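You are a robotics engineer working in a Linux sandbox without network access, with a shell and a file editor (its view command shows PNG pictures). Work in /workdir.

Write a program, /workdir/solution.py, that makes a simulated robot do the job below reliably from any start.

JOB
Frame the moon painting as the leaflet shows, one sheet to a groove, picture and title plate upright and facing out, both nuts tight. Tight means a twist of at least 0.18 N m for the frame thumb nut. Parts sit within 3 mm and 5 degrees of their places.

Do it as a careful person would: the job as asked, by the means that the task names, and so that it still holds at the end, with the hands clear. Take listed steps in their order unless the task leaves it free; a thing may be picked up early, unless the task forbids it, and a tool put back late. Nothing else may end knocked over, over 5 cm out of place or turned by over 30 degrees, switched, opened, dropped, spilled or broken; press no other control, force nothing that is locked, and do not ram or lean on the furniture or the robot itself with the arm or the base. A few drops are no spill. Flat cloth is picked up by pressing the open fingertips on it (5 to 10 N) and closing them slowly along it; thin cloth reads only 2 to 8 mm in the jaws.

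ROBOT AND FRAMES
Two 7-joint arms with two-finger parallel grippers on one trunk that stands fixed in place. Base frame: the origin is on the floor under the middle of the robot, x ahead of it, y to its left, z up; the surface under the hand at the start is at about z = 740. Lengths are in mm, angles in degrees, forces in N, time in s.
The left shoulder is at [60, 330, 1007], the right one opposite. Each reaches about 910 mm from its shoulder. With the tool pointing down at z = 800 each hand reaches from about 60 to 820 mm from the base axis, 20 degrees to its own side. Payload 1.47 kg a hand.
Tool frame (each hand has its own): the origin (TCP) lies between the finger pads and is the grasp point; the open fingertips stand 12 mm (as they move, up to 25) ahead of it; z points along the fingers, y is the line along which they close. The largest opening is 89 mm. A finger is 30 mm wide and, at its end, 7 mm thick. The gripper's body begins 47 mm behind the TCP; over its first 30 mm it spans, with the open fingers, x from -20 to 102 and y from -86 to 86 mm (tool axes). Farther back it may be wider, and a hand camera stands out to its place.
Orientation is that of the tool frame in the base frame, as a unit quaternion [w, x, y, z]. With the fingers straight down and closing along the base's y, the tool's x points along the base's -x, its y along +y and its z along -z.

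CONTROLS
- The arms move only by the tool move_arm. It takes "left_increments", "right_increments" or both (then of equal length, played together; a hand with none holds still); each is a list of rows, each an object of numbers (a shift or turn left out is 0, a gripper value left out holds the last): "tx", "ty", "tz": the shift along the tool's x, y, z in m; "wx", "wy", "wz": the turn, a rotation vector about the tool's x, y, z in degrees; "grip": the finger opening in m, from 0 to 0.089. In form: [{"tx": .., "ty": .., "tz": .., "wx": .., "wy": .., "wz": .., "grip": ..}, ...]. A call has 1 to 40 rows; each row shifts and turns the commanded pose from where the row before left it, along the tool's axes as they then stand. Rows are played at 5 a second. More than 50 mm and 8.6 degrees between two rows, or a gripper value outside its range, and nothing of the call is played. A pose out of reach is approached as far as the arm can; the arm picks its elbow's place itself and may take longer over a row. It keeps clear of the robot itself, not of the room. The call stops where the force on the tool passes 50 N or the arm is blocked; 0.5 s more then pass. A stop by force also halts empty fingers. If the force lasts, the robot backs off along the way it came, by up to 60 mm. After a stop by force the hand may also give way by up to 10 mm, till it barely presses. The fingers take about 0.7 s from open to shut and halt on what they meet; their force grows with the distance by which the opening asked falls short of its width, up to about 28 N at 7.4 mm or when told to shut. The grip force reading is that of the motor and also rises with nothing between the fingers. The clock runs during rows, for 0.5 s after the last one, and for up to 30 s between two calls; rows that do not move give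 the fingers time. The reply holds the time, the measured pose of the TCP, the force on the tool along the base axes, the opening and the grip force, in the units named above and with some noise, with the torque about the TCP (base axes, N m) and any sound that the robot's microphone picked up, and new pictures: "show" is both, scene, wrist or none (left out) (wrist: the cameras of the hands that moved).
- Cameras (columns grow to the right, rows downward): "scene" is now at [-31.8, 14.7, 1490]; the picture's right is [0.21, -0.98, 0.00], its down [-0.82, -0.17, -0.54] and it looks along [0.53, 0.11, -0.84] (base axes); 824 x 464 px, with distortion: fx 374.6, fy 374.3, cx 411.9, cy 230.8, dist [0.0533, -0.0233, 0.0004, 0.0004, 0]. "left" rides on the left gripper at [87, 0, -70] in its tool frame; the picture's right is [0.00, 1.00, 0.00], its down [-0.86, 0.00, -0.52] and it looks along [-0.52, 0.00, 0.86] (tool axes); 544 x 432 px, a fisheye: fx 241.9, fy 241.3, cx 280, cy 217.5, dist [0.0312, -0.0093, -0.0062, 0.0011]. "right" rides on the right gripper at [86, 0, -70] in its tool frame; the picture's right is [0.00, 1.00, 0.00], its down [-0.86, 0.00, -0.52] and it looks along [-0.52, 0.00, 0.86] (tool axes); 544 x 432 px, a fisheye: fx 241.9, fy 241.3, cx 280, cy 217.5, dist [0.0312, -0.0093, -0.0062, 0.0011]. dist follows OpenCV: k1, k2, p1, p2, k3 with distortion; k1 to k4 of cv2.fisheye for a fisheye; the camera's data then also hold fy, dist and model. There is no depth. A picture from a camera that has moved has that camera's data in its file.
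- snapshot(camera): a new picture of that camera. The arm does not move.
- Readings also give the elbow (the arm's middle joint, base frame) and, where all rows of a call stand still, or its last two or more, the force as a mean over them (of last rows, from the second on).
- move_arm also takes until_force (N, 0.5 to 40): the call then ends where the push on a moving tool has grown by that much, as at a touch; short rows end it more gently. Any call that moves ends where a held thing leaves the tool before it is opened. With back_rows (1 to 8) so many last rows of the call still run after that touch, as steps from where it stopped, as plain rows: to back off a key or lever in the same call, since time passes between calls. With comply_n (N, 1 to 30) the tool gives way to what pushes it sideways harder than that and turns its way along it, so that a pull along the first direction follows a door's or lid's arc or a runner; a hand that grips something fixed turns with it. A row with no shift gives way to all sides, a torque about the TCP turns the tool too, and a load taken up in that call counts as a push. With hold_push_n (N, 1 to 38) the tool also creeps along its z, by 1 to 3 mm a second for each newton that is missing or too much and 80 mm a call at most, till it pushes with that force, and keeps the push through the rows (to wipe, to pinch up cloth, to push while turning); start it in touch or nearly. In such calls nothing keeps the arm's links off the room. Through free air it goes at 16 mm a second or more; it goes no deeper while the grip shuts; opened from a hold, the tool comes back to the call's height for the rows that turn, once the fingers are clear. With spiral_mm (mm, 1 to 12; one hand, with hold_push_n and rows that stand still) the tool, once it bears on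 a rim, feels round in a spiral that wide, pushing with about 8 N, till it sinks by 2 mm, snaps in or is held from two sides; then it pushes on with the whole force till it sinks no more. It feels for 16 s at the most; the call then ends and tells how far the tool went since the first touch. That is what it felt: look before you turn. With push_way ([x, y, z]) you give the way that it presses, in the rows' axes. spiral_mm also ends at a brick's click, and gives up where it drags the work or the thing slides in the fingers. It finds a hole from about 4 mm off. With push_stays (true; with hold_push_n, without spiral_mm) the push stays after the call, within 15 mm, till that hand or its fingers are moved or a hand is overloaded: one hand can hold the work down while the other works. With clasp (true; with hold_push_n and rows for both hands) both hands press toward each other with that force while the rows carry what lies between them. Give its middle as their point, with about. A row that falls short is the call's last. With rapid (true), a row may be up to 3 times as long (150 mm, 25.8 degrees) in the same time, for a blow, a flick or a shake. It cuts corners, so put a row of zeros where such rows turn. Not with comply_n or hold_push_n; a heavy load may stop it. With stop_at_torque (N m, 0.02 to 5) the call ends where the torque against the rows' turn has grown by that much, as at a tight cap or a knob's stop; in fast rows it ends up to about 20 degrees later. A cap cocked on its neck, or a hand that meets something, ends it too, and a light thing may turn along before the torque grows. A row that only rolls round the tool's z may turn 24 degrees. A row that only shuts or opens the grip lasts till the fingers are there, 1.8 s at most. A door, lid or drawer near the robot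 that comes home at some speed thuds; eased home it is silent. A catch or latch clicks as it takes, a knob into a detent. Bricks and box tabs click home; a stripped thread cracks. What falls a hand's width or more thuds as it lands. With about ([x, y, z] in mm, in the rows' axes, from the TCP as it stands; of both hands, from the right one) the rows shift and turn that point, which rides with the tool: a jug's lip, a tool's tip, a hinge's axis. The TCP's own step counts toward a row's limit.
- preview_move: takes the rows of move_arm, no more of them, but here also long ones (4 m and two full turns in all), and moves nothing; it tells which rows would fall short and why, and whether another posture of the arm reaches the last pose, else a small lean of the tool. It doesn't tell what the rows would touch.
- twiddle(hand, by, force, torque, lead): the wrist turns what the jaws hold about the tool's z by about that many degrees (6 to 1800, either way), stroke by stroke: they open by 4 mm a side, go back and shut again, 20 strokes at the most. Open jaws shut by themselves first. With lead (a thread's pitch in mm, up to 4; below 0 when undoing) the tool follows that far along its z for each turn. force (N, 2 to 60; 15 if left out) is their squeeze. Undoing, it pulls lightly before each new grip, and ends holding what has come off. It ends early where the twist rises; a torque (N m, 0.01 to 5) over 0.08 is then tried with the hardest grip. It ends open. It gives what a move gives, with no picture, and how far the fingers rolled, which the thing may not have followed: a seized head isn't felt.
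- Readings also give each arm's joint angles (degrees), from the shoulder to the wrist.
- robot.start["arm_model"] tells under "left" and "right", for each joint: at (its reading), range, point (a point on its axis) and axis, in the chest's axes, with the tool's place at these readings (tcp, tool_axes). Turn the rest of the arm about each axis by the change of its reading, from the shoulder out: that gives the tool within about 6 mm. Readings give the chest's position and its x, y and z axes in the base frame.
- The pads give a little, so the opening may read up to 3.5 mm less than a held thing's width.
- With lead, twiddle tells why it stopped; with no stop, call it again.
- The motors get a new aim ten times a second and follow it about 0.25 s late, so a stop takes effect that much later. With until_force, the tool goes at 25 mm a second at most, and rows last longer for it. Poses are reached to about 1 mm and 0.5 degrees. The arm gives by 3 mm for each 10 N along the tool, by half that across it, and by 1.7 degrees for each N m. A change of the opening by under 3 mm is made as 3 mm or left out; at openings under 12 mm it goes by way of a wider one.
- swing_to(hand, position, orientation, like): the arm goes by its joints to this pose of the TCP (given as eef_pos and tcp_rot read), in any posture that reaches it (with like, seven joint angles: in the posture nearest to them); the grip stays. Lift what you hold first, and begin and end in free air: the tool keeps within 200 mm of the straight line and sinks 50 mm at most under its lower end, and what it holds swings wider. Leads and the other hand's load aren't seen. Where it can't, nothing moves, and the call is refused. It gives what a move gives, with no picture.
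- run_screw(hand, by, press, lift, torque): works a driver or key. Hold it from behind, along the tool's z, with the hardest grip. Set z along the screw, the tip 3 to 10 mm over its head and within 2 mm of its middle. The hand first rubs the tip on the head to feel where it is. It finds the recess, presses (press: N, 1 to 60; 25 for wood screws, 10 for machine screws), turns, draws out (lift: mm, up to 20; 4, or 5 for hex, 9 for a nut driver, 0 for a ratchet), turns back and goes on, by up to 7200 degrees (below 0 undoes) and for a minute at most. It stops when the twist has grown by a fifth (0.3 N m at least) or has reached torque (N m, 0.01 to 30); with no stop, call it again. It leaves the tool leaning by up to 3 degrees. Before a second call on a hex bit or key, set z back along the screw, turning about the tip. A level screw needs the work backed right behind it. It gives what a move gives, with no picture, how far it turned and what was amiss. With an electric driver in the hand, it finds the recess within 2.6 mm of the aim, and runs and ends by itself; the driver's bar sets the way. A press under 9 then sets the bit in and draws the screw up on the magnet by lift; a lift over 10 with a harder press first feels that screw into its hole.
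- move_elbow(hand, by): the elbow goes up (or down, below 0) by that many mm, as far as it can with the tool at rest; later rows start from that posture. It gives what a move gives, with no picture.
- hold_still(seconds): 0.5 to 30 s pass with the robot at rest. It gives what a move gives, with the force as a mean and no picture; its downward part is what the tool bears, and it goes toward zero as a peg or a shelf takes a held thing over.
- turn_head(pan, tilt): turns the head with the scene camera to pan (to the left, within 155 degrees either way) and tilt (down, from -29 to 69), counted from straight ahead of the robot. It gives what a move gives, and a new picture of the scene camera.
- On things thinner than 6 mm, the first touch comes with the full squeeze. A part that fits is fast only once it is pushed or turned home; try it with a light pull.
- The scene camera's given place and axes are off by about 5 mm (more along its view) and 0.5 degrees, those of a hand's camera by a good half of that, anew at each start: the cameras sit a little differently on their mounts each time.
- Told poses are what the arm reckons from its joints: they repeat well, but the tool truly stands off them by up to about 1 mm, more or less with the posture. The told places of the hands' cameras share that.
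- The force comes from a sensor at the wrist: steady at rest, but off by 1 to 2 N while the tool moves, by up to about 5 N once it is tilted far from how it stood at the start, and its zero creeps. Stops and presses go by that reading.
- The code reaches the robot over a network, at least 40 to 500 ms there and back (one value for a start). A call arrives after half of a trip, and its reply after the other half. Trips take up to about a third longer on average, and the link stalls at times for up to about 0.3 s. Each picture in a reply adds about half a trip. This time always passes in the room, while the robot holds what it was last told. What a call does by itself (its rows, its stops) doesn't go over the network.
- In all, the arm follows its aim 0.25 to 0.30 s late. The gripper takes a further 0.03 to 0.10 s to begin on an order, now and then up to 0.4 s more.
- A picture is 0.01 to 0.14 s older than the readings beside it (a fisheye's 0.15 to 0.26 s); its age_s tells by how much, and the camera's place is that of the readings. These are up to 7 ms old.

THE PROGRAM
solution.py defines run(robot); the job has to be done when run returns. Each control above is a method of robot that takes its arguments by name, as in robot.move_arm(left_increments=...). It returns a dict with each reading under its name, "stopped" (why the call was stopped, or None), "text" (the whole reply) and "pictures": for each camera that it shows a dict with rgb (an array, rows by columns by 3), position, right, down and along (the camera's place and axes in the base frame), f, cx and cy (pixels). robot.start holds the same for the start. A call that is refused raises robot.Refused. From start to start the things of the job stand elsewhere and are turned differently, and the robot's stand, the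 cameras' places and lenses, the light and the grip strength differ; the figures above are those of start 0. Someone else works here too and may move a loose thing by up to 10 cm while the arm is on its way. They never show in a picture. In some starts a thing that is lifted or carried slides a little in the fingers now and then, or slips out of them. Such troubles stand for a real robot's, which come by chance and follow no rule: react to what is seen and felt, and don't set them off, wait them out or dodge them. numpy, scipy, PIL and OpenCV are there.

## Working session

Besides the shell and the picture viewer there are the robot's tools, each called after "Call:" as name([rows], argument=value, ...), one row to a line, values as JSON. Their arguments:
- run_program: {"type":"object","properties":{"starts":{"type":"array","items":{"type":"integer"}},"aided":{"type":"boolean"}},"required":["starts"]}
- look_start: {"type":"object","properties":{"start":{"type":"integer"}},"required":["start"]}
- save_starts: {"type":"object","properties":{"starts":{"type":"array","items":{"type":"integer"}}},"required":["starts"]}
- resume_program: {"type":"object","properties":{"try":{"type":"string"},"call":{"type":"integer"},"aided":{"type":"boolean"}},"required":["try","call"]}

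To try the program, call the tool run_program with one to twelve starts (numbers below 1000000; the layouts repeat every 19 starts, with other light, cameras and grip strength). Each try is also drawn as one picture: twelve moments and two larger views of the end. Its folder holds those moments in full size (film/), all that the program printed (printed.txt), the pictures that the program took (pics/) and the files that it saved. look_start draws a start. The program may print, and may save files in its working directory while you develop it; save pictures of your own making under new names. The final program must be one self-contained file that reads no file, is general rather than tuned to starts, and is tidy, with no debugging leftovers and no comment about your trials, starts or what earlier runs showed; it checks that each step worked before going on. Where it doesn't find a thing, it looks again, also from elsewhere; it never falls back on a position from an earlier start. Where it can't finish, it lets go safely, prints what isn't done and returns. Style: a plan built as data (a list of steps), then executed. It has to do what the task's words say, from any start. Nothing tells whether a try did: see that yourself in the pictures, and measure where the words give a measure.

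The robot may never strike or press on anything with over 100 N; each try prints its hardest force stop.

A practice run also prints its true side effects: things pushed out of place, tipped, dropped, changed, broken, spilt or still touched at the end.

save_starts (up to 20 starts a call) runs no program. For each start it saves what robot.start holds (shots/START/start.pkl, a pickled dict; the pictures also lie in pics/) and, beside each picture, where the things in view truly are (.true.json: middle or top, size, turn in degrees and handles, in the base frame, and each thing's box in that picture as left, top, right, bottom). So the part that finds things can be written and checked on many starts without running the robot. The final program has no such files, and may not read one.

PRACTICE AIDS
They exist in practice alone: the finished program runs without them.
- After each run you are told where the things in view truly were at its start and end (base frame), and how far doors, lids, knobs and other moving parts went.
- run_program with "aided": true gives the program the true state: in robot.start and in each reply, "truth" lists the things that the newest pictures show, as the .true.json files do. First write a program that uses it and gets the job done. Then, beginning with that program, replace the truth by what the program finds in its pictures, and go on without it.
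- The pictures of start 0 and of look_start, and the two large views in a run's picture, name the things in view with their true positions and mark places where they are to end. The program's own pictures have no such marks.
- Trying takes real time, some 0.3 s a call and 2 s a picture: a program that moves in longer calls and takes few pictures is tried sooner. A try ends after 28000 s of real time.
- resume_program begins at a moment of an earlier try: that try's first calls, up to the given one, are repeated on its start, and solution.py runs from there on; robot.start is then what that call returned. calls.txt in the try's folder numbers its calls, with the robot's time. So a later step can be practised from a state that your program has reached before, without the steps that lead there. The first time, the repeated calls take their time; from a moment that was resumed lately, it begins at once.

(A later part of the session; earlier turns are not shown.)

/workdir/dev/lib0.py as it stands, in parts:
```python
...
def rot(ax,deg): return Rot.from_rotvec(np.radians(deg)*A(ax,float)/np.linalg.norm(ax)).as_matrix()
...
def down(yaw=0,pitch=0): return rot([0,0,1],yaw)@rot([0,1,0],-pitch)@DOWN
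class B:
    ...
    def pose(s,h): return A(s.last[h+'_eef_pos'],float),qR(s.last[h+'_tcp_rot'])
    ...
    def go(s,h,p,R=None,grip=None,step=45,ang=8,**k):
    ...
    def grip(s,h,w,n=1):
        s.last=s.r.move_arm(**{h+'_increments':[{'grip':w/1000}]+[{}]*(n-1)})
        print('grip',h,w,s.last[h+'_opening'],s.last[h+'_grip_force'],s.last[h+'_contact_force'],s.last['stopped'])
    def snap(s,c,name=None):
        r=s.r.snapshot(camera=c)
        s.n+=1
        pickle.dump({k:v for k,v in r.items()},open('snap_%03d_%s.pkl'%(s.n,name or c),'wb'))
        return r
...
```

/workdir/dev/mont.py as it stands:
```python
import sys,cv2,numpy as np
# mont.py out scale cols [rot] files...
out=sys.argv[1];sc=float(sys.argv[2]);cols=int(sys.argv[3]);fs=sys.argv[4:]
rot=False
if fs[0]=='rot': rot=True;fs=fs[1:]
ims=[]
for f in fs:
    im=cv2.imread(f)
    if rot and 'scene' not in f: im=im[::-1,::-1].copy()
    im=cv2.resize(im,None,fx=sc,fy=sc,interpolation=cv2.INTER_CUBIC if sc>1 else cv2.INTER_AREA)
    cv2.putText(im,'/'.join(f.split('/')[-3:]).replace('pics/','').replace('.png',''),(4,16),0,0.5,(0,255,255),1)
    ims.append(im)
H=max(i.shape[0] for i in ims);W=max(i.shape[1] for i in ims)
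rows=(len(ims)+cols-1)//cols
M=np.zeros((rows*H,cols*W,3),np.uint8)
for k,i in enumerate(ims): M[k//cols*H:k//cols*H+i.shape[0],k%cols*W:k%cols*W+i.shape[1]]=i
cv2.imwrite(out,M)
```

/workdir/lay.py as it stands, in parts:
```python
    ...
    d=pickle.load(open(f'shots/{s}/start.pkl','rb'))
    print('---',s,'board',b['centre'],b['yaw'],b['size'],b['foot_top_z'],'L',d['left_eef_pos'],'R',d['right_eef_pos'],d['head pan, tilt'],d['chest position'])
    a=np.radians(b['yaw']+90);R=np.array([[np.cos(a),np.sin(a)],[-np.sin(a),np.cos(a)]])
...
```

Call:
run_program(starts=[1], aided=true)

```text
start 1: the program ran to its end; ended at 105 s after 70 calls; force stops 0; side effects: frame side1 is still touched; picture: runs/004_start1/film.png
truly, at the start (base frame, mm): frame foot middle [570.0, 110.0, 829.0], turned -92.0 degrees; grooved frame side middle [397.0, 174.0, 808.0], turned 112.0 degrees; grooved frame side middle [400.0, 85.0, 808.0], turned 5.0 degrees; backing board middle [605.0, 399.0, 808.0], turned -92.0 degrees; moon painting middle [489.0, -178.0, 808.0], turned -92.0 degrees; window mount middle [505.0, 402.0, 808.0], turned -92.0 degrees; acrylic pane middle [595.0, -180.0, 808.0], turned -92.0 degrees; frame top rail middle [455.0, 113.0, 759.0], turned -92.0 degrees; title plate middle [420.0, -76.0, 767.0], turned -92.0 degrees; frame thumb nut middle [570.0, 280.0, 759.0], turned 95.0 degrees; frame thumb nut middle [478.0, -33.0, 759.0], turned -145.0 degrees; picture frame board middle [540.0, 111.0, 757.0], turned -92.0 degrees; picture frame leaflet middle [846.0, 138.0, 873.0], turned -90.0 degrees
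truly, at the end (base frame, mm): frame foot middle [570.0, 110.0, 829.0], turned -92.0 degrees; grooved frame side middle [397.0, 174.0, 808.0], turned 112.0 degrees; grooved frame side middle [400.0, 85.0, 1172.0], turned -90.0 degrees; backing board middle [604.0, 399.0, 808.0], turned -92.0 degrees; moon painting middle [488.0, -178.0, 808.0], turned -92.0 degrees; window mount middle [504.0, 402.0, 808.0], turned -92.0 degrees; acrylic pane middle [592.0, -180.0, 808.0], turned -92.0 degrees; frame top rail middle [455.0, 113.0, 759.0], turned -92.0 degrees; title plate middle [420.0, -76.0, 767.0], turned -92.0 degrees; frame thumb nut middle [570.0, 280.0, 759.0], turned 95.0 degrees; frame thumb nut middle [478.0, -33.0, 759.0], turned -145.0 degrees; picture frame board middle [540.0, 111.0, 757.0], turned -92.0 degrees
F [-0.3, 0.2, 0.1] op 88.8 J [31.0, 26.7, -20.6, 97.9, 10.8, 57.6, -173.2] t 63.4
go left [620. 195. 960.] err [-0.7 -0.4 -0.3] 0.43 None F [-0.3, 0.1, -0.1] op 88.8 J [32.9, 21.9, -23.2, 91.5, 8.9, 68.1, -172.4] t 64.7
go left [460.  85. 960.] err [0.5 1.1 0.1] 0.36 None F [-0.4, 0.2, -0.1] op 88.8 J [46.8, 0.3, -15.3, 117.8, -0.2, 61.8, -143.2] t 66.3
go left [460.  85. 862.] err [-0.7 -1.  -0.4] 0.3 None F [-0.3, 0.1, 0.1] op 88.8 J [45.4, 8.2, -14.1, 125.8, 3.0, 46.3, -145.5] t 67.7
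go left [460.  85. 920.] err [ 0.7 -0.5  0.2] 0.3 None F [-0.3, 0.1, 0.1] op 88.8 J [45.0, 3.1, -13.7, 121.5, 1.1, 55.6, -144.3] t 69.7
go left [400.  85. 920.] err [-0.6  0.9 -1.2] 0.47 None F [-0.3, 0.0, 0.2] op 59.9 J [46.7, -6.8, -10.7, 132.7, -1.8, 53.7, -138.2] t 70.9
go left [400.  85. 865.] err [0.5 0.4 0.9] 0.32 None F [-0.4, 0.2, 0.2] op 59.9 J [46.4, -1.0, -10.6, 136.2, -0.4, 44.9, -139.2] t 71.9
grip left 0 36.1 27.9 [-0.8, 0.1, 0.3] None
go left [ 400.   85. 1100.] err [ 0.2 -0.9 -1. ] 0.23 None F [-0.4, -0.1, -0.8] op 36.1 J [51.0, -11.4, -13.4, 107.0, -2.7, 84.2, -136.6] t 75.8
go left [ 400.   85. 1100.] err [0.4 0.  0.4] 0.2 None F [-0.3, 0.0, -0.4] op 36.1 J [42.2, -11.1, -5.8, 106.7, -1.1, 84.4, -53.1] t 78.8
go left [ 400.   85. 1100.] err [0.3 0.4 0.8] 0.16 None F [-0.2, 0.0, -0.5] op 36.1 J [33.3, -11.2, 2.0, 106.9, 0.6, 84.3, 35.2] t 81.9
go left [ 400.   85. 1100.] err [0.1 0.6 0. ] 0.4 None F [-0.3, 0.1, -0.4] op 36.1 J [28.2, -11.5, 6.5, 107.3, 1.4, 83.9, 124.2] t 84.9
go right [ 400.   -57.8 1034.8] err [ 0.3 -0.6  1. ] 0.26 None F [-0.7, -1.4, -0.2] op 88.8 J [94.4, -59.0, -77.7, 149.9, 62.9, 34.9, -131.0] t 88.8
go left [ 400.   85. 1100.] err [ 0.3 -0.2 -0.3] 0.5 None F [-0.2, 0.0, -0.2] op 36.1 J [34.4, -11.2, 1.4, 107.1, -0.1, 84.0, 35.7] t 92.0
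go left [ 400.   85. 1100.] err [-0.2 -0.7  0. ] 0.16 None F [-0.1, 0.1, -0.3] op 36.1 J [40.5, -11.2, -4.1, 107.1, -0.8, 84.1, -53.3] t 95.3
go left [ 400.   85. 1100.] err [ 0.4  0.2 -0.4] 0.36 None F [-0.2, -0.1, -0.3] op 36.1 J [35.4, -11.1, 0.2, 107.0, 0.1, 84.2, 35.4] t 98.5
go left [ 400.   85. 1100.] err [0.3 1.  0. ] 0.23 None F [-0.1, 0.1, -0.3] op 36.1 J [26.3, -11.5, 8.2, 107.3, 1.8, 84.0, 124.3] t 101.5
go left [ 400.   85. 1230.] err [-0.4 -0.8 -1.5] 0.26 None F [0.0, 0.2, -0.5] op 36.1 J [25.8, -3.0, 9.4, 76.2, 0.7, 106.8, 125.4] t 102.8
go right [ 400.    72.9 1058. ] err [ 0.1  0.1 -0.6] 0.13 None F [-0.7, -1.6, -0.6] op 88.8 J [128.9, -78.5, -85.3, 136.5, 90.1, 23.1, -168.4] t 104.2
```

```bash
cd /workdir; grep -E "^touch|^grip" runs/004_start1/printed.txt; P=runs/004_start1/pics; ls $P | grep png | tr '\n' ' '; F=($(ls $P/*png | tail -11)); python3 dev/mont.py pics/a.png 1.2 3 rot ${F[@]:0:6};  python3 dev/mont.py pics/b.png 1.5 2 ${F[@]:6:4}
```

```text
grip left 89 88.8 0.0 [-0.1, -0.2, 0.0] None
touch 89 88.8 [400.5, 328.9, 764.6] [-0.1, -0.1, 0.3]
grip left 70 70.0 0.1 [0.0, 0.1, 0.2] None
touch 70 70.0 [400.1, 329.2, 770.7] [0.1, -0.1, 1.1]
grip left 50 50.1 0.1 [-0.1, 0.0, 0.0] None
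touch 50 50.1 [400.5, 329.1, 775.0] [-0.1, 0.0, 0.3]
grip left 36 36.1 0.0 [0.1, 0.1, 0.2] None
touch 36 36.1 [400.2, 329.5, 776.8] [-0.1, 0.1, 0.4]
grip left 20 19.9 0.1 [-0.2, 0.1, 0.2] None
touch 20 19.9 [400.2, 329.5, 777.2] [-0.3, 0.0, 0.3]
grip left 0 0.0 22.8 [-0.3, 0.1, 0.3] None
touch 0 0.0 [400.0, 329.4, 776.2] [-0.2, 0.1, 0.2]
grip left 0 36.1 27.9 [-0.8, 0.1, 0.3] None
000_left.png 000_right.png 000_scene.png 010_left.png 017_left.png 024_left.png 031_left.png 038_left.png 045_left.png 049_left.png 051_left.png 056_left.png 060_left.png 063_left.png 065_left.png 072_right.png 075_right.png 077_right.png 084_right.png 085_scene.png 
```

View /workdir/pics/a.png

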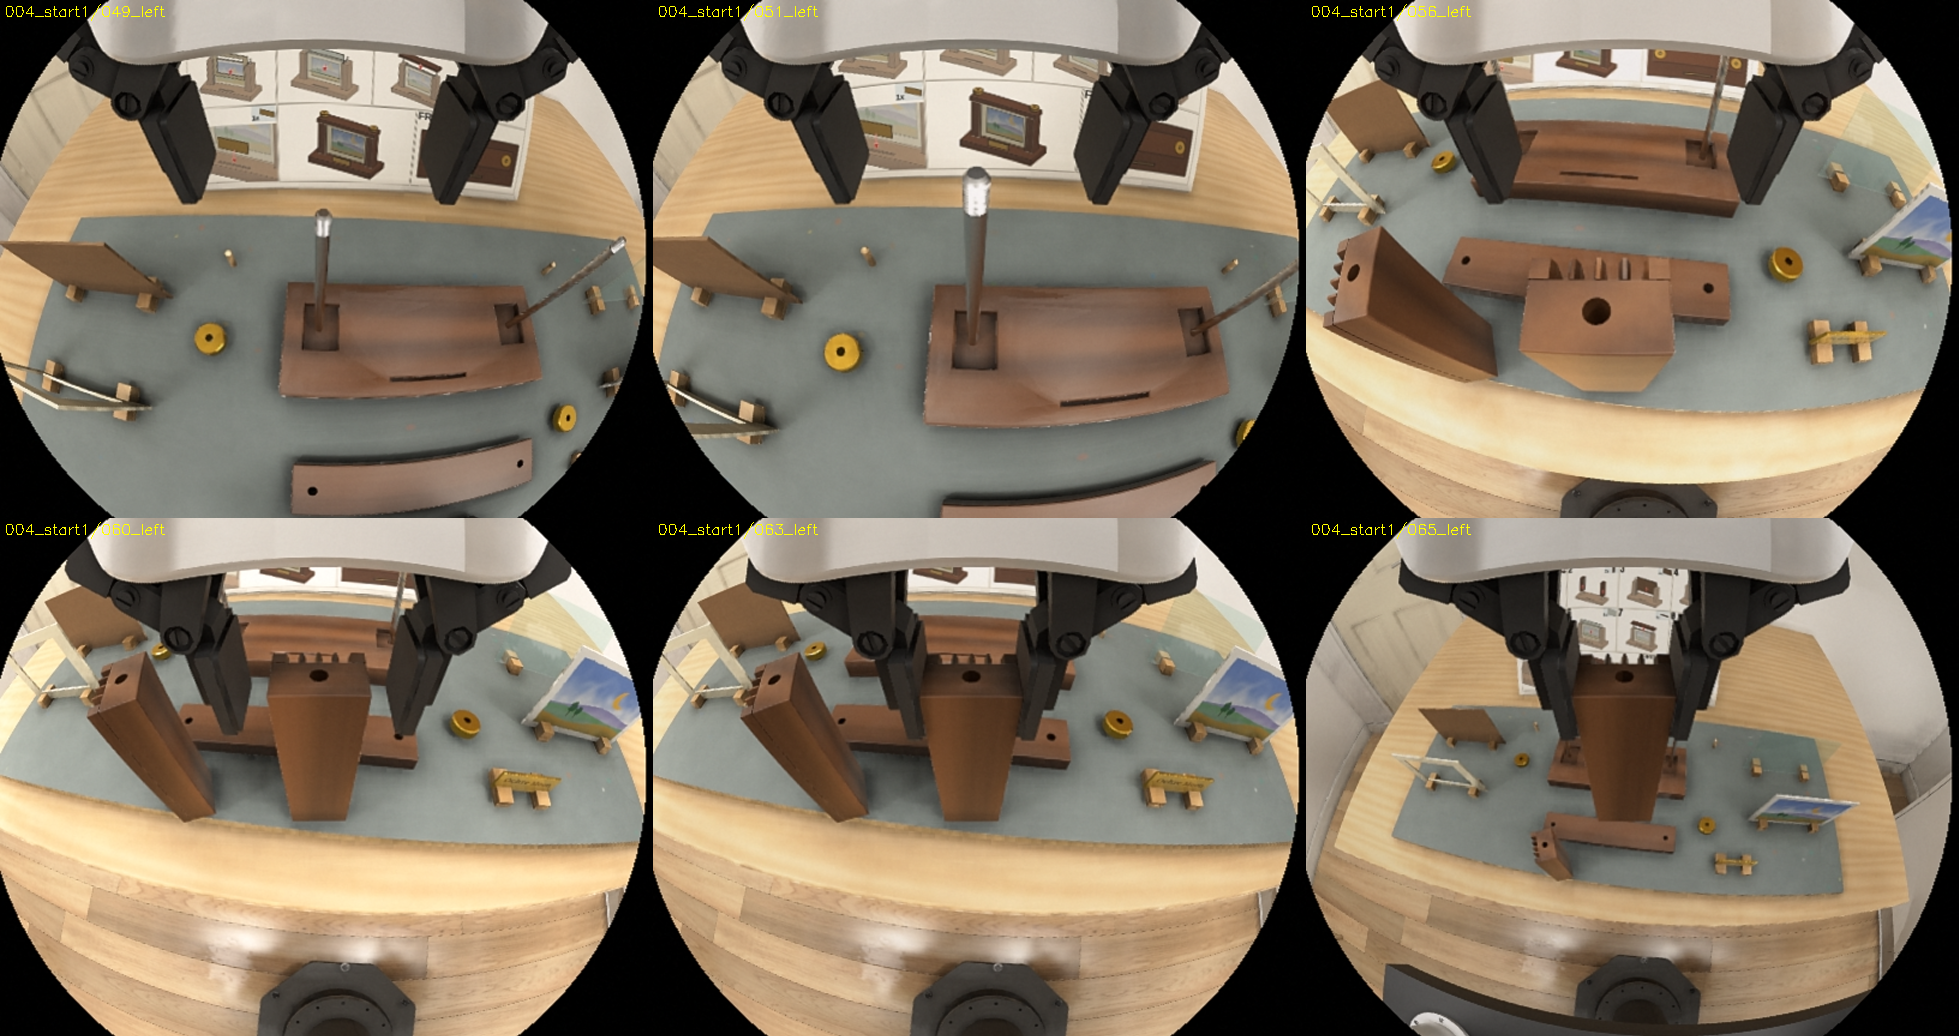

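View /workdir/pics/b.png

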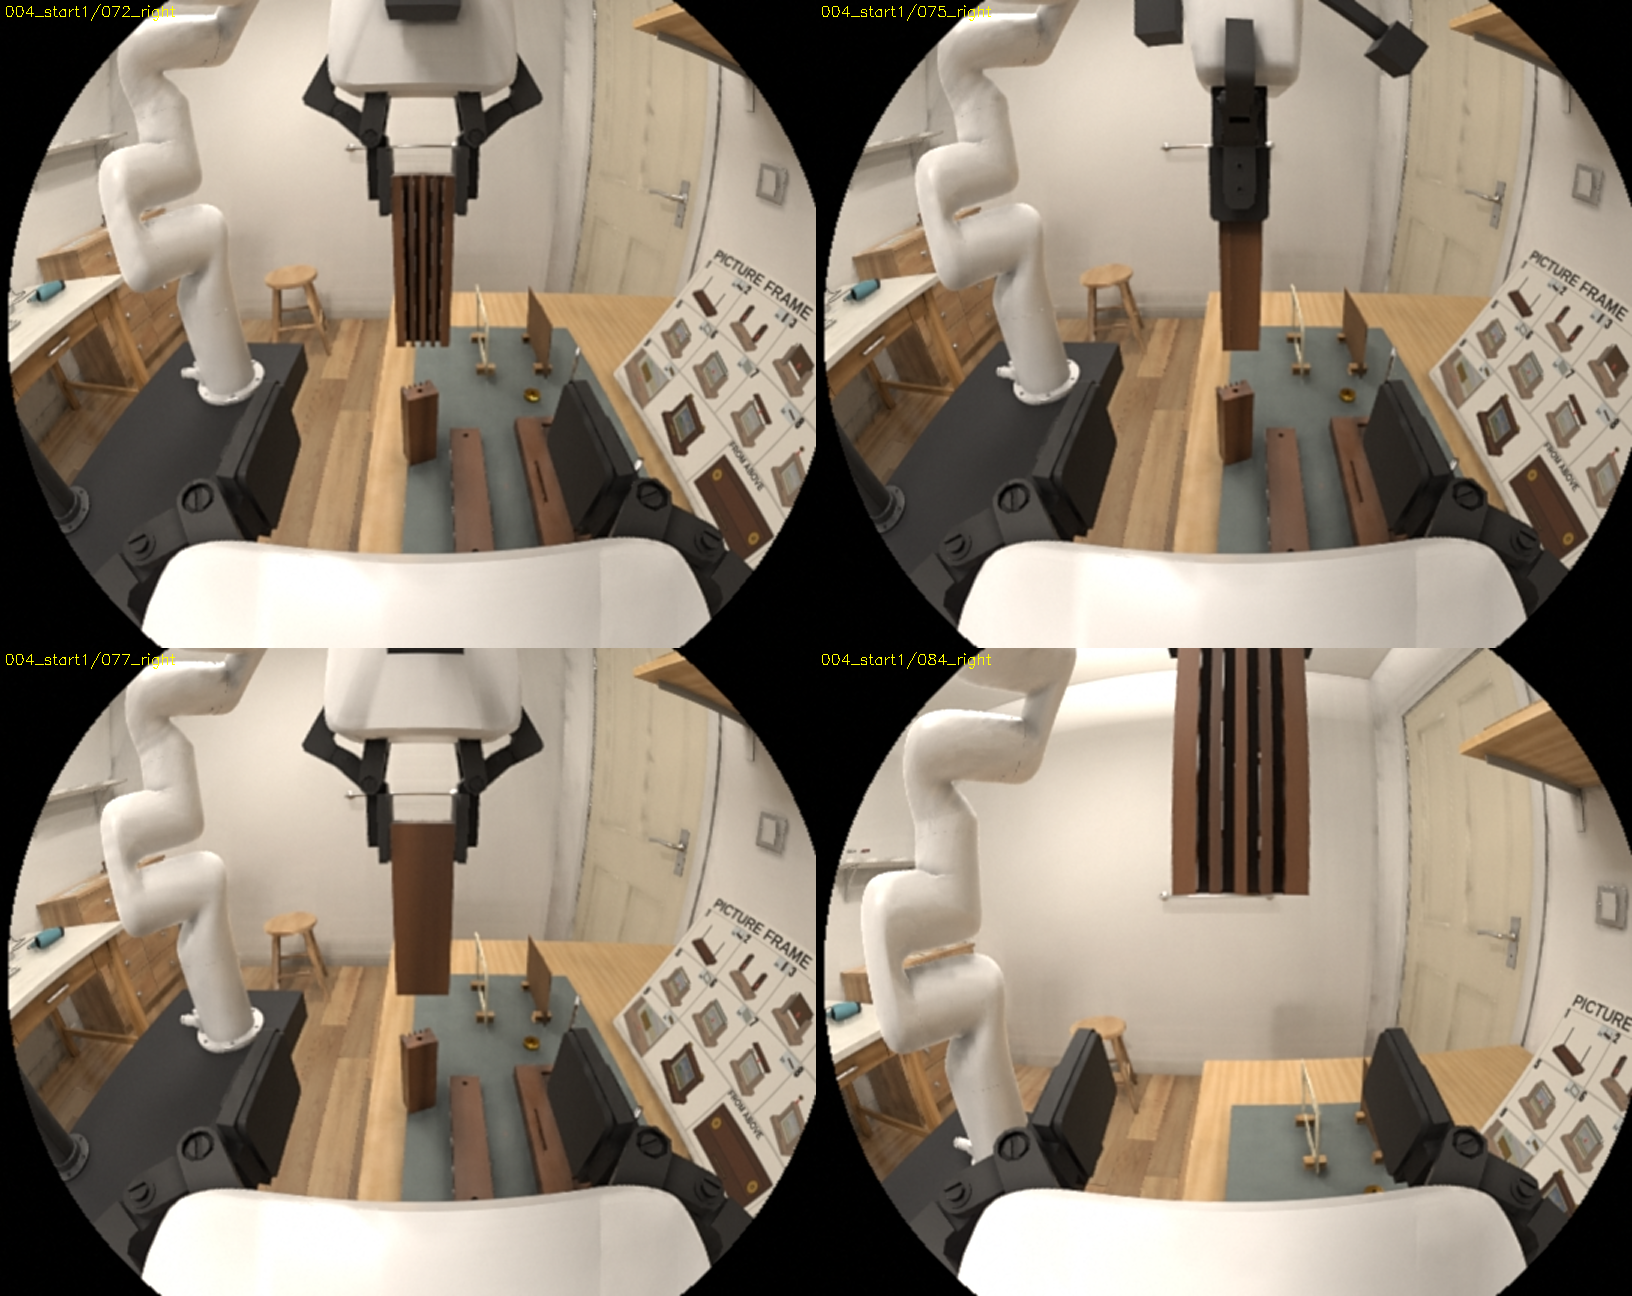

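```bash
cd /workdir; cat > dev/geo.py <<'E'
import numpy as np,cv2,json,pickle,glob
from scipy.spatial.transform import Rotation as Rot
A=np.array
def load(png):
    d=json.load(open(png.replace('.png','.json')));d['rgb']=cv2.imread(png)[:,:,::-1].copy();return d
def axes(d):
    M=A([d['right'],d['down'],d['along']],float);u,_,v=np.linalg.svd(M);return u@v
def project(d,P):
    q=(A(P,float)-A(d['position']))@axes(d).T
    k=d['dist']
    if d['model']=='fisheye':
        r=np.hypot(q[...,0],q[...,1])+1e-9;th=np.arctan2(r,q[...,2]);t2=th*th
        s=th*(1+t2*(k[0]+t2*(k[1]+t2*(k[2]+t2*k[3]))))/r
        x,y=q[...,0]*s,q[...,1]*s
    else:
        a,b=q[...,0]/q[...,2],q[...,1]/q[...,2];r2=a*a+b*b;g=1+r2*(k[0]+r2*(k[1]+r2*k[4]))
        x=a*g+2*k[2]*a*b+k[3]*(r2+2*a*a);y=b*g+k[2]*(r2+2*b*b)+2*k[3]*a*b
    return np.stack([d['f']*x+d['cx'],d['fy']*y+d['cy']],-1)
def ortho(d,o,u,v,ur,vr,sc=10,grid=5):
    U,V=np.meshgrid(np.arange(ur[0],ur[1],1/sc),np.arange(vr[0],vr[1],1/sc))
    P=A(o,float)+U[...,None]*A(u,float)+V[...,None]*A(v,float)
    m=project(d,P).astype(np.float32)
    im=cv2.remap(d['rgb'],m[...,0],m[...,1],cv2.INTER_CUBIC)[:,:,::-1].copy()
    im=(255*(im/255.)**0.7).astype(np.uint8)
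    if grid:
        for a in np.arange(np.ceil(ur[0]/grid)*grid,ur[1],grid):
            for b in np.arange(np.ceil(vr[0]/grid)*grid,vr[1],grid):
                cv2.circle(im,(int(round((a-ur[0])*sc)),int(round((b-vr[0])*sc))),1,(0,255,0),-1)
            cv2.putText(im,'%d'%a,(int((a-ur[0])*sc)-6,10),0,0.35,(0,255,255),1)
        for b in np.arange(np.ceil(vr[0]/grid)*grid,vr[1],grid): cv2.putText(im,'%d'%b,(0,int((b-vr[0])*sc)+4),0,0.35,(0,255,255),1)
    return im
def tile(ims,cols):
    H=max(i.shape[0] for i in ims);W=max(i.shape[1] for i in ims)
    rows=(len(ims)+cols-1)//cols
    M=np.zeros((rows*H,cols*W,3),np.uint8)
    for k,i in enumerate(ims): M[k//cols*H:k//cols*H+i.shape[0],k%cols*W:k%cols*W+i.shape[1]]=i
    return M
E
cat > /tmp/t.py <<'E'
import sys;sys.path.insert(0,'dev')
from geo import *
P='runs/004_start1/pics/'
a=np.radians(5);ex=A([np.cos(a),np.sin(a),0]);ey=A([-np.sin(a),np.cos(a),0])
i1=ortho(load(P+'056_left.png'),[400,85,864],-ey,-ex,(-26,26),(-22,22),12)
i2=ortho(load(P+'084_right.png'),[400,85-12.5,1116],[-1,0,0],[0,0,-1],(-26,26),(-34,10),12)
i3=ortho(load(P+'072_right.png'),[400,85-12.5,1098],[-1,0,0],[0,0,-1],(-26,26),(-14,30),12)
i4=ortho(load(P+'051_left.png'),[572,195,905],[0,-1,0],[0,0,-1],(-26,26),(-14,30),12)
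i5=ortho(load('runs/003_start1/pics/033_left.png'),[478,-33,766],[0,-1,0],[-1,0,0],(-26,26),(-22,22),12)
i6=ortho(load('runs/003_start1/pics/026_left.png'),[397,174,864],[0,-1,0],[-1,0,0],(-26,26),(-22,22),12)
cv2.imwrite('pics/a.png',tile([i1,i2,i3,i4,i5,i6],3))
a=np.radians(-2);ex=A([np.cos(a),np.sin(a),0]);ey=A([-np.sin(a),np.cos(a),0])
cv2.imwrite('pics/b.png',tile([ortho(load(f),[570,110,774],-ey,-ex,(-125,125),(-55,55),6,10) for f in ['runs/003_start1/pics/022_left.png',P+'051_left.png']],1))
E
python3 /tmp/t.py
```

```text
(no output)
```

View /workdir/pics/a.png

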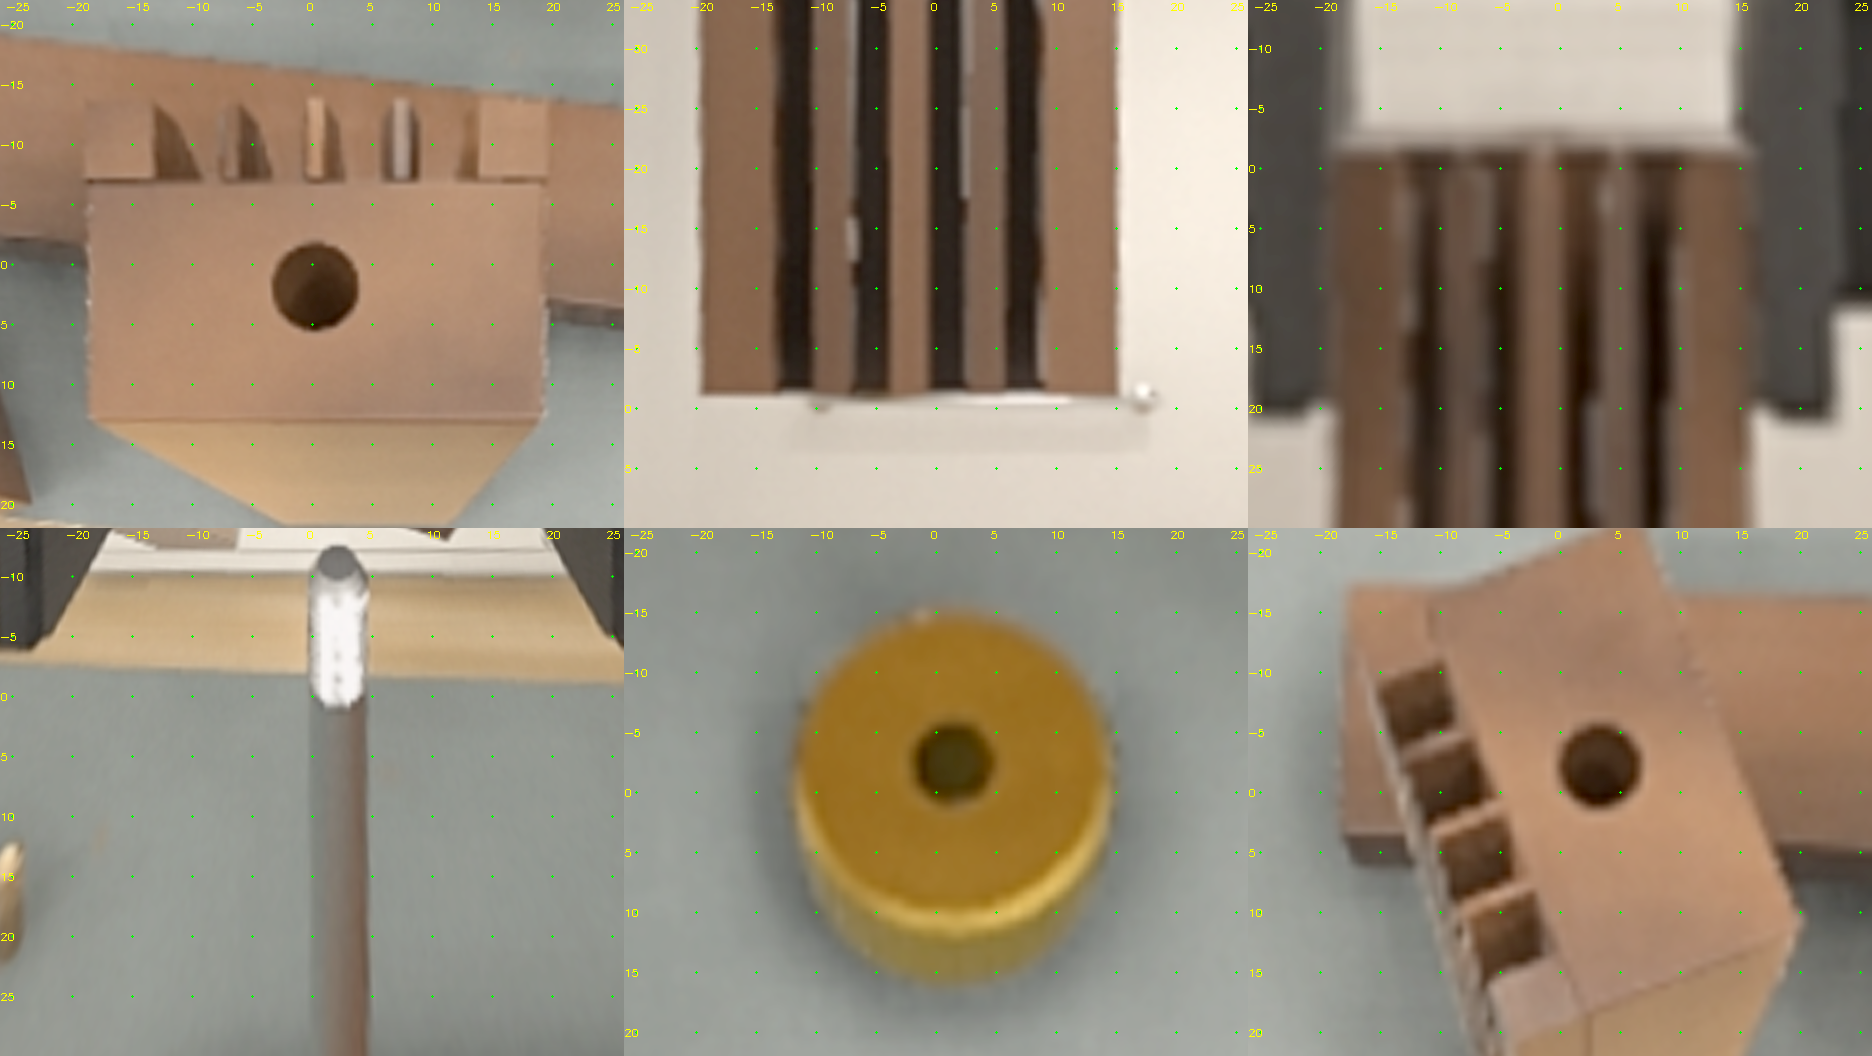

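View /workdir/pics/b.png

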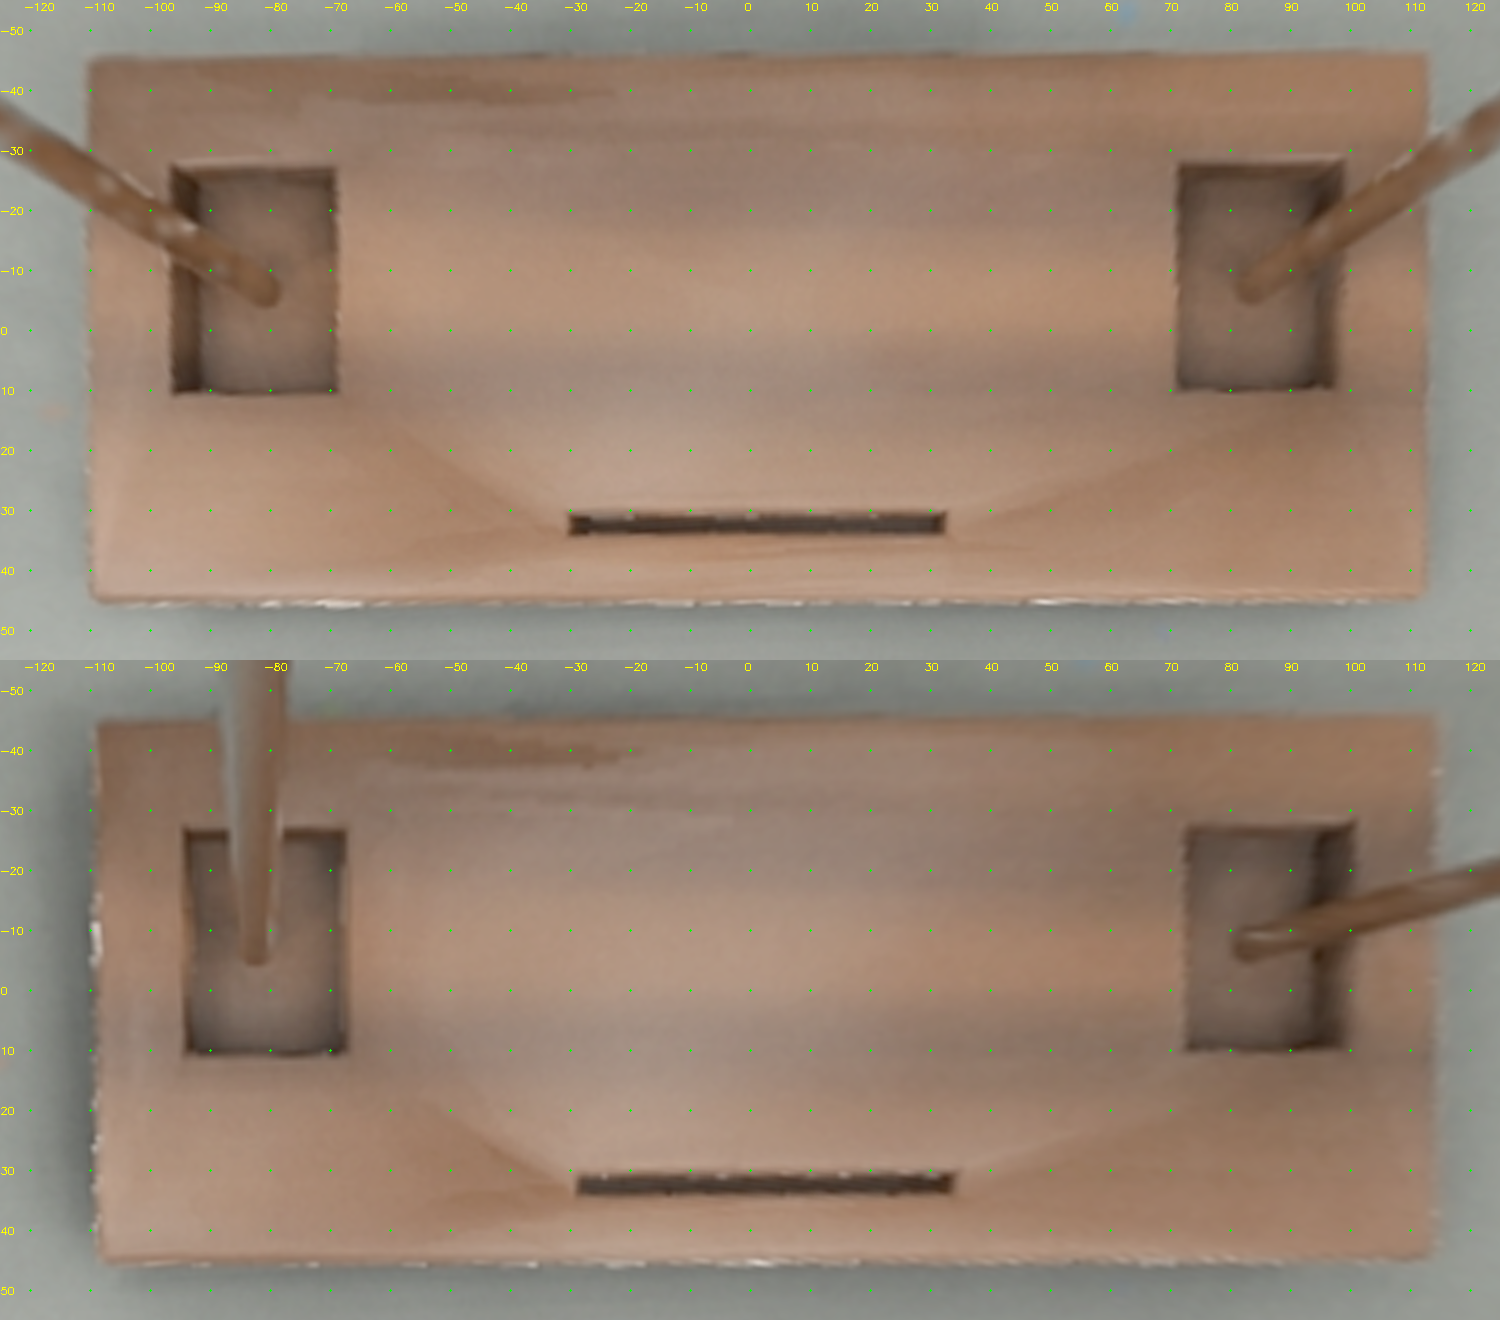

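```bash
cd /workdir; cat >> dev/lib0.py <<'E'
def fine(b,h,p,R,n=4,tol=0.3):
    for i in range(n):
        b.go(h,p,R)
        pp,RR=b.pose(h)
        if np.linalg.norm(pp-p)<tol and np.degrees(Rot.from_matrix(R.T@RR).magnitude())<0.15: break
def FT(x,y,z):
    return A([570,110,0])+rot([0,0,1],-2)@A([x,y,z])
def tr(b,name):
    r=b.r.snapshot(camera='scene'); print([ (t['centre'],t['yaw'],t['tilt'],t['foot_top_z']) for t in r['truth'] if t['name']==name])
def txt(r): print('   TEXT',[l for l in r['text'].split('\n') if not l.startswith(('left_','right_','chest','head','t:'))])
def press(b,h,z,f=4,step=2,**k):
    p,R=b.pose(h); p[2]=z
    r=b.go(h,p,R,step=step,until_force=f,**k); txt(r); print('   torque',r[h+'_wrist_torque']); return r
E
cat > dev/e3.py <<'E'
def run(robot):
    b=B(robot)
    b.go('right',[400,-330,1050],down())
    for (x,y,yaw,sy,ty) in ((400,85,5,1,270),(397,174,112,-1,90)):
        b.go('left',[x,y,950],down(yaw),grip=56)
        fine(b,'left',A([x,y,869.]),down(yaw))
        b.grip('left',0,2)
        b.go('left',[x,y,1050],down(yaw))
        b.go('left',[x,y,1050],down((yaw+ty)/2))
        R=down(ty-2)
        b.go('left',FT(8,83*sy,1050),R)
        fine(b,'left',FT(8,83*sy,1030),R); b.snap('left')
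        r=press(b,'left',1005)
        if r['stopped']:
            b.last=robot.move_arm(left_increments=[{}]*3,hold_push_n=8,spiral_mm=5); txt(b.last); print(b.pose('left')[0])
        b.snap('left')
        press(b,'left',905,8,5)
        fine(b,'left',FT(8,83*sy,900),R)
        press(b,'left',875,8,2)
        b.snap('left'); tr(b,'grooved frame side')
        b.grip('left',56,2); tr(b,'grooved frame side')
        b.go('left',FT(8,83*sy,960),R); b.snap('left')
        b.go('left',FT(8,83*sy,960),down((yaw+ty)/2))
E
cat dev/lib0.py dev/e3.py > solution.py
```

```text
(no output)
```

Call:
run_program(starts=[1], aided=true)

```text
start 1: the program ran to its end; ended at 82 s after 60 calls; force stops 2, the hardest at 76 N; side effects: none; picture: runs/005_start1/film.png
truly, at the start (base frame, mm): frame foot middle [570.0, 110.0, 829.0], turned -92.0 degrees; grooved frame side middle [397.0, 174.0, 808.0], turned 112.0 degrees; grooved frame side middle [400.0, 85.0, 808.0], turned 5.0 degrees; backing board middle [605.0, 399.0, 808.0], turned -92.0 degrees; moon painting middle [489.0, -178.0, 808.0], turned -92.0 degrees; window mount middle [505.0, 402.0, 808.0], turned -92.0 degrees; acrylic pane middle [595.0, -180.0, 808.0], turned -92.0 degrees; frame top rail middle [455.0, 113.0, 759.0], turned -92.0 degrees; title plate middle [420.0, -76.0, 767.0], turned -92.0 degrees; frame thumb nut middle [570.0, 280.0, 759.0], turned 95.0 degrees; frame thumb nut middle [478.0, -33.0, 759.0], turned -145.0 degrees; picture frame board middle [540.0, 111.0, 757.0], turned -92.0 degrees; picture frame leaflet middle [846.0, 138.0, 873.0], turned -90.0 degrees
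truly, at the end (base frame, mm): frame foot middle [568.0, 113.0, 829.0], turned -94.0 degrees; grooved frame side middle [400.0, 176.0, 808.0], turned 110.0 degrees; grooved frame side middle [581.0, 194.0, 824.0], turned -94.0 degrees; backing board middle [605.0, 399.0, 808.0], turned -92.0 degrees; moon painting middle [489.0, -178.0, 808.0], turned -92.0 degrees; window mount middle [505.0, 402.0, 808.0], turned -92.0 degrees; acrylic pane middle [595.0, -181.0, 808.0], turned -92.0 degrees; frame top rail middle [455.0, 113.0, 759.0], turned -92.0 degrees; title plate middle [420.0, -76.0, 767.0], turned -92.0 degrees; frame thumb nut middle [570.0, 280.0, 759.0], turned 95.0 degrees; frame thumb nut middle [478.0, -33.0, 759.0], turned -145.0 degrees; picture frame board middle [540.0, 111.0, 757.0], turned -92.0 degrees; picture frame leaflet middle [846.0, 138.0, 873.0], turned -90.0 degrees
ped in row 18 (left hand): the force on the tool changed by as much as was asked; the commanded pose now lies on the row's line, as far along as the tool got F [-0.5, 0.0, 0.9] op 0.0 J [18.2, 27.2, 15.5, 87.5, -7.7, 66.3, -56.6] t 71.7
   TEXT ["left joints allow a turn about the tool's z of: [140.0, -250.0]", "stopped in row 18 (left hand): the force on the tool changed by as much as was asked; the commanded pose now lies on the row's line, as far along as the tool got"]
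   torque [0.01, -0.06, 0.0]
go left [575.1  26.8 900. ] err [ 3.9  0.3 30.7] 1.69 None F [-9.3, 9.2, 40.3] op 0.0 J [18.1, 26.8, 15.4, 88.6, -8.2, 64.2, -56.6] t 72.6
go left [575.1  26.8 900. ] err [ 7.   0.3 29.2] 1.4 stopped in row 1 (left hand): the force on the tool passed its limit at 76 N (the readings are from after the stop); the commanded pose is now the measured one F [-0.4, -0.1, 0.5] op 0.0 J [18.1, 27.3, 15.4, 87.8, -8.5, 64.6, -56.3] t 73.5
go left [575.1  26.8 900. ] err [ 4.5  0.1 22.1] 1.2 stopped in row 1 (left hand): the force on the tool passed its limit at 60 N (the readings are from after the stop); the commanded pose is now the measured one F [0.0, 0.0, 0.2] op 0.0 J [17.9, 27.4, 15.5, 88.9, -8.2, 63.7, -56.3] t 74.5
go left [575.1  26.8 900. ] err [ 4.8 -0.5 22.2] 1.15 None F [-2.8, 5.4, 28.1] op 0.0 J [17.9, 27.6, 15.6, 88.6, -8.1, 63.7, -56.4] t 75.3
go left [579.9  26.3 875. ] err [ 0.9  0.1 47.4] 0.11 stopped in row 4 (left hand): the force on the tool changed by as much as was asked; the commanded pose now lies on the row's line, as far along as the tool got F [-0.5, 0.2, 0.4] op 0.0 J [17.8, 27.8, 15.7, 88.3, -8.1, 63.9, -56.4] t 76.8
   TEXT ["left joints allow a turn about the tool's z of: [140.0, -250.0]", 'stops so far: 2, the hardest at 76 N', "stopped in row 4 (left hand): the force on the tool changed by as much as was asked; the commanded pose now lies on the row's line, as far along as the tool got"]
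   torque [-0.03, -0.07, 0.0]
[([400.0, 176.0, 808.0], 110.0, 0, [752.0, 864.0]), ([580.0, 194.0, 824.0], -93.0, 0, [768.0, 880.0])]
grip left 56 56.8 0.1 [1.5, 0.4, 2.4] None
[([400.0, 176.0, 808.0], 110.0, 0, [752.0, 864.0]), ([572.0, 195.0, 830.0], -93.0, 7, [772.0, 888.0])]
go left [575.1  26.8 960. ] err [-0.6 -0.4 -1.6] 0.37 None F [-0.4, 0.1, 0.0] op 56.3 J [17.8, 25.9, 16.3, 85.0, -7.3, 69.9, -57.0] t 80.4
go left [575.1  26.8 960. ] err [ 0.2 -0.2 -0.3] 0.39 None F [-0.2, 0.0, 0.1] op 56.3 J [19.5, 26.2, 14.3, 84.0, -6.8, 70.7, -44.7] t 82.4
```

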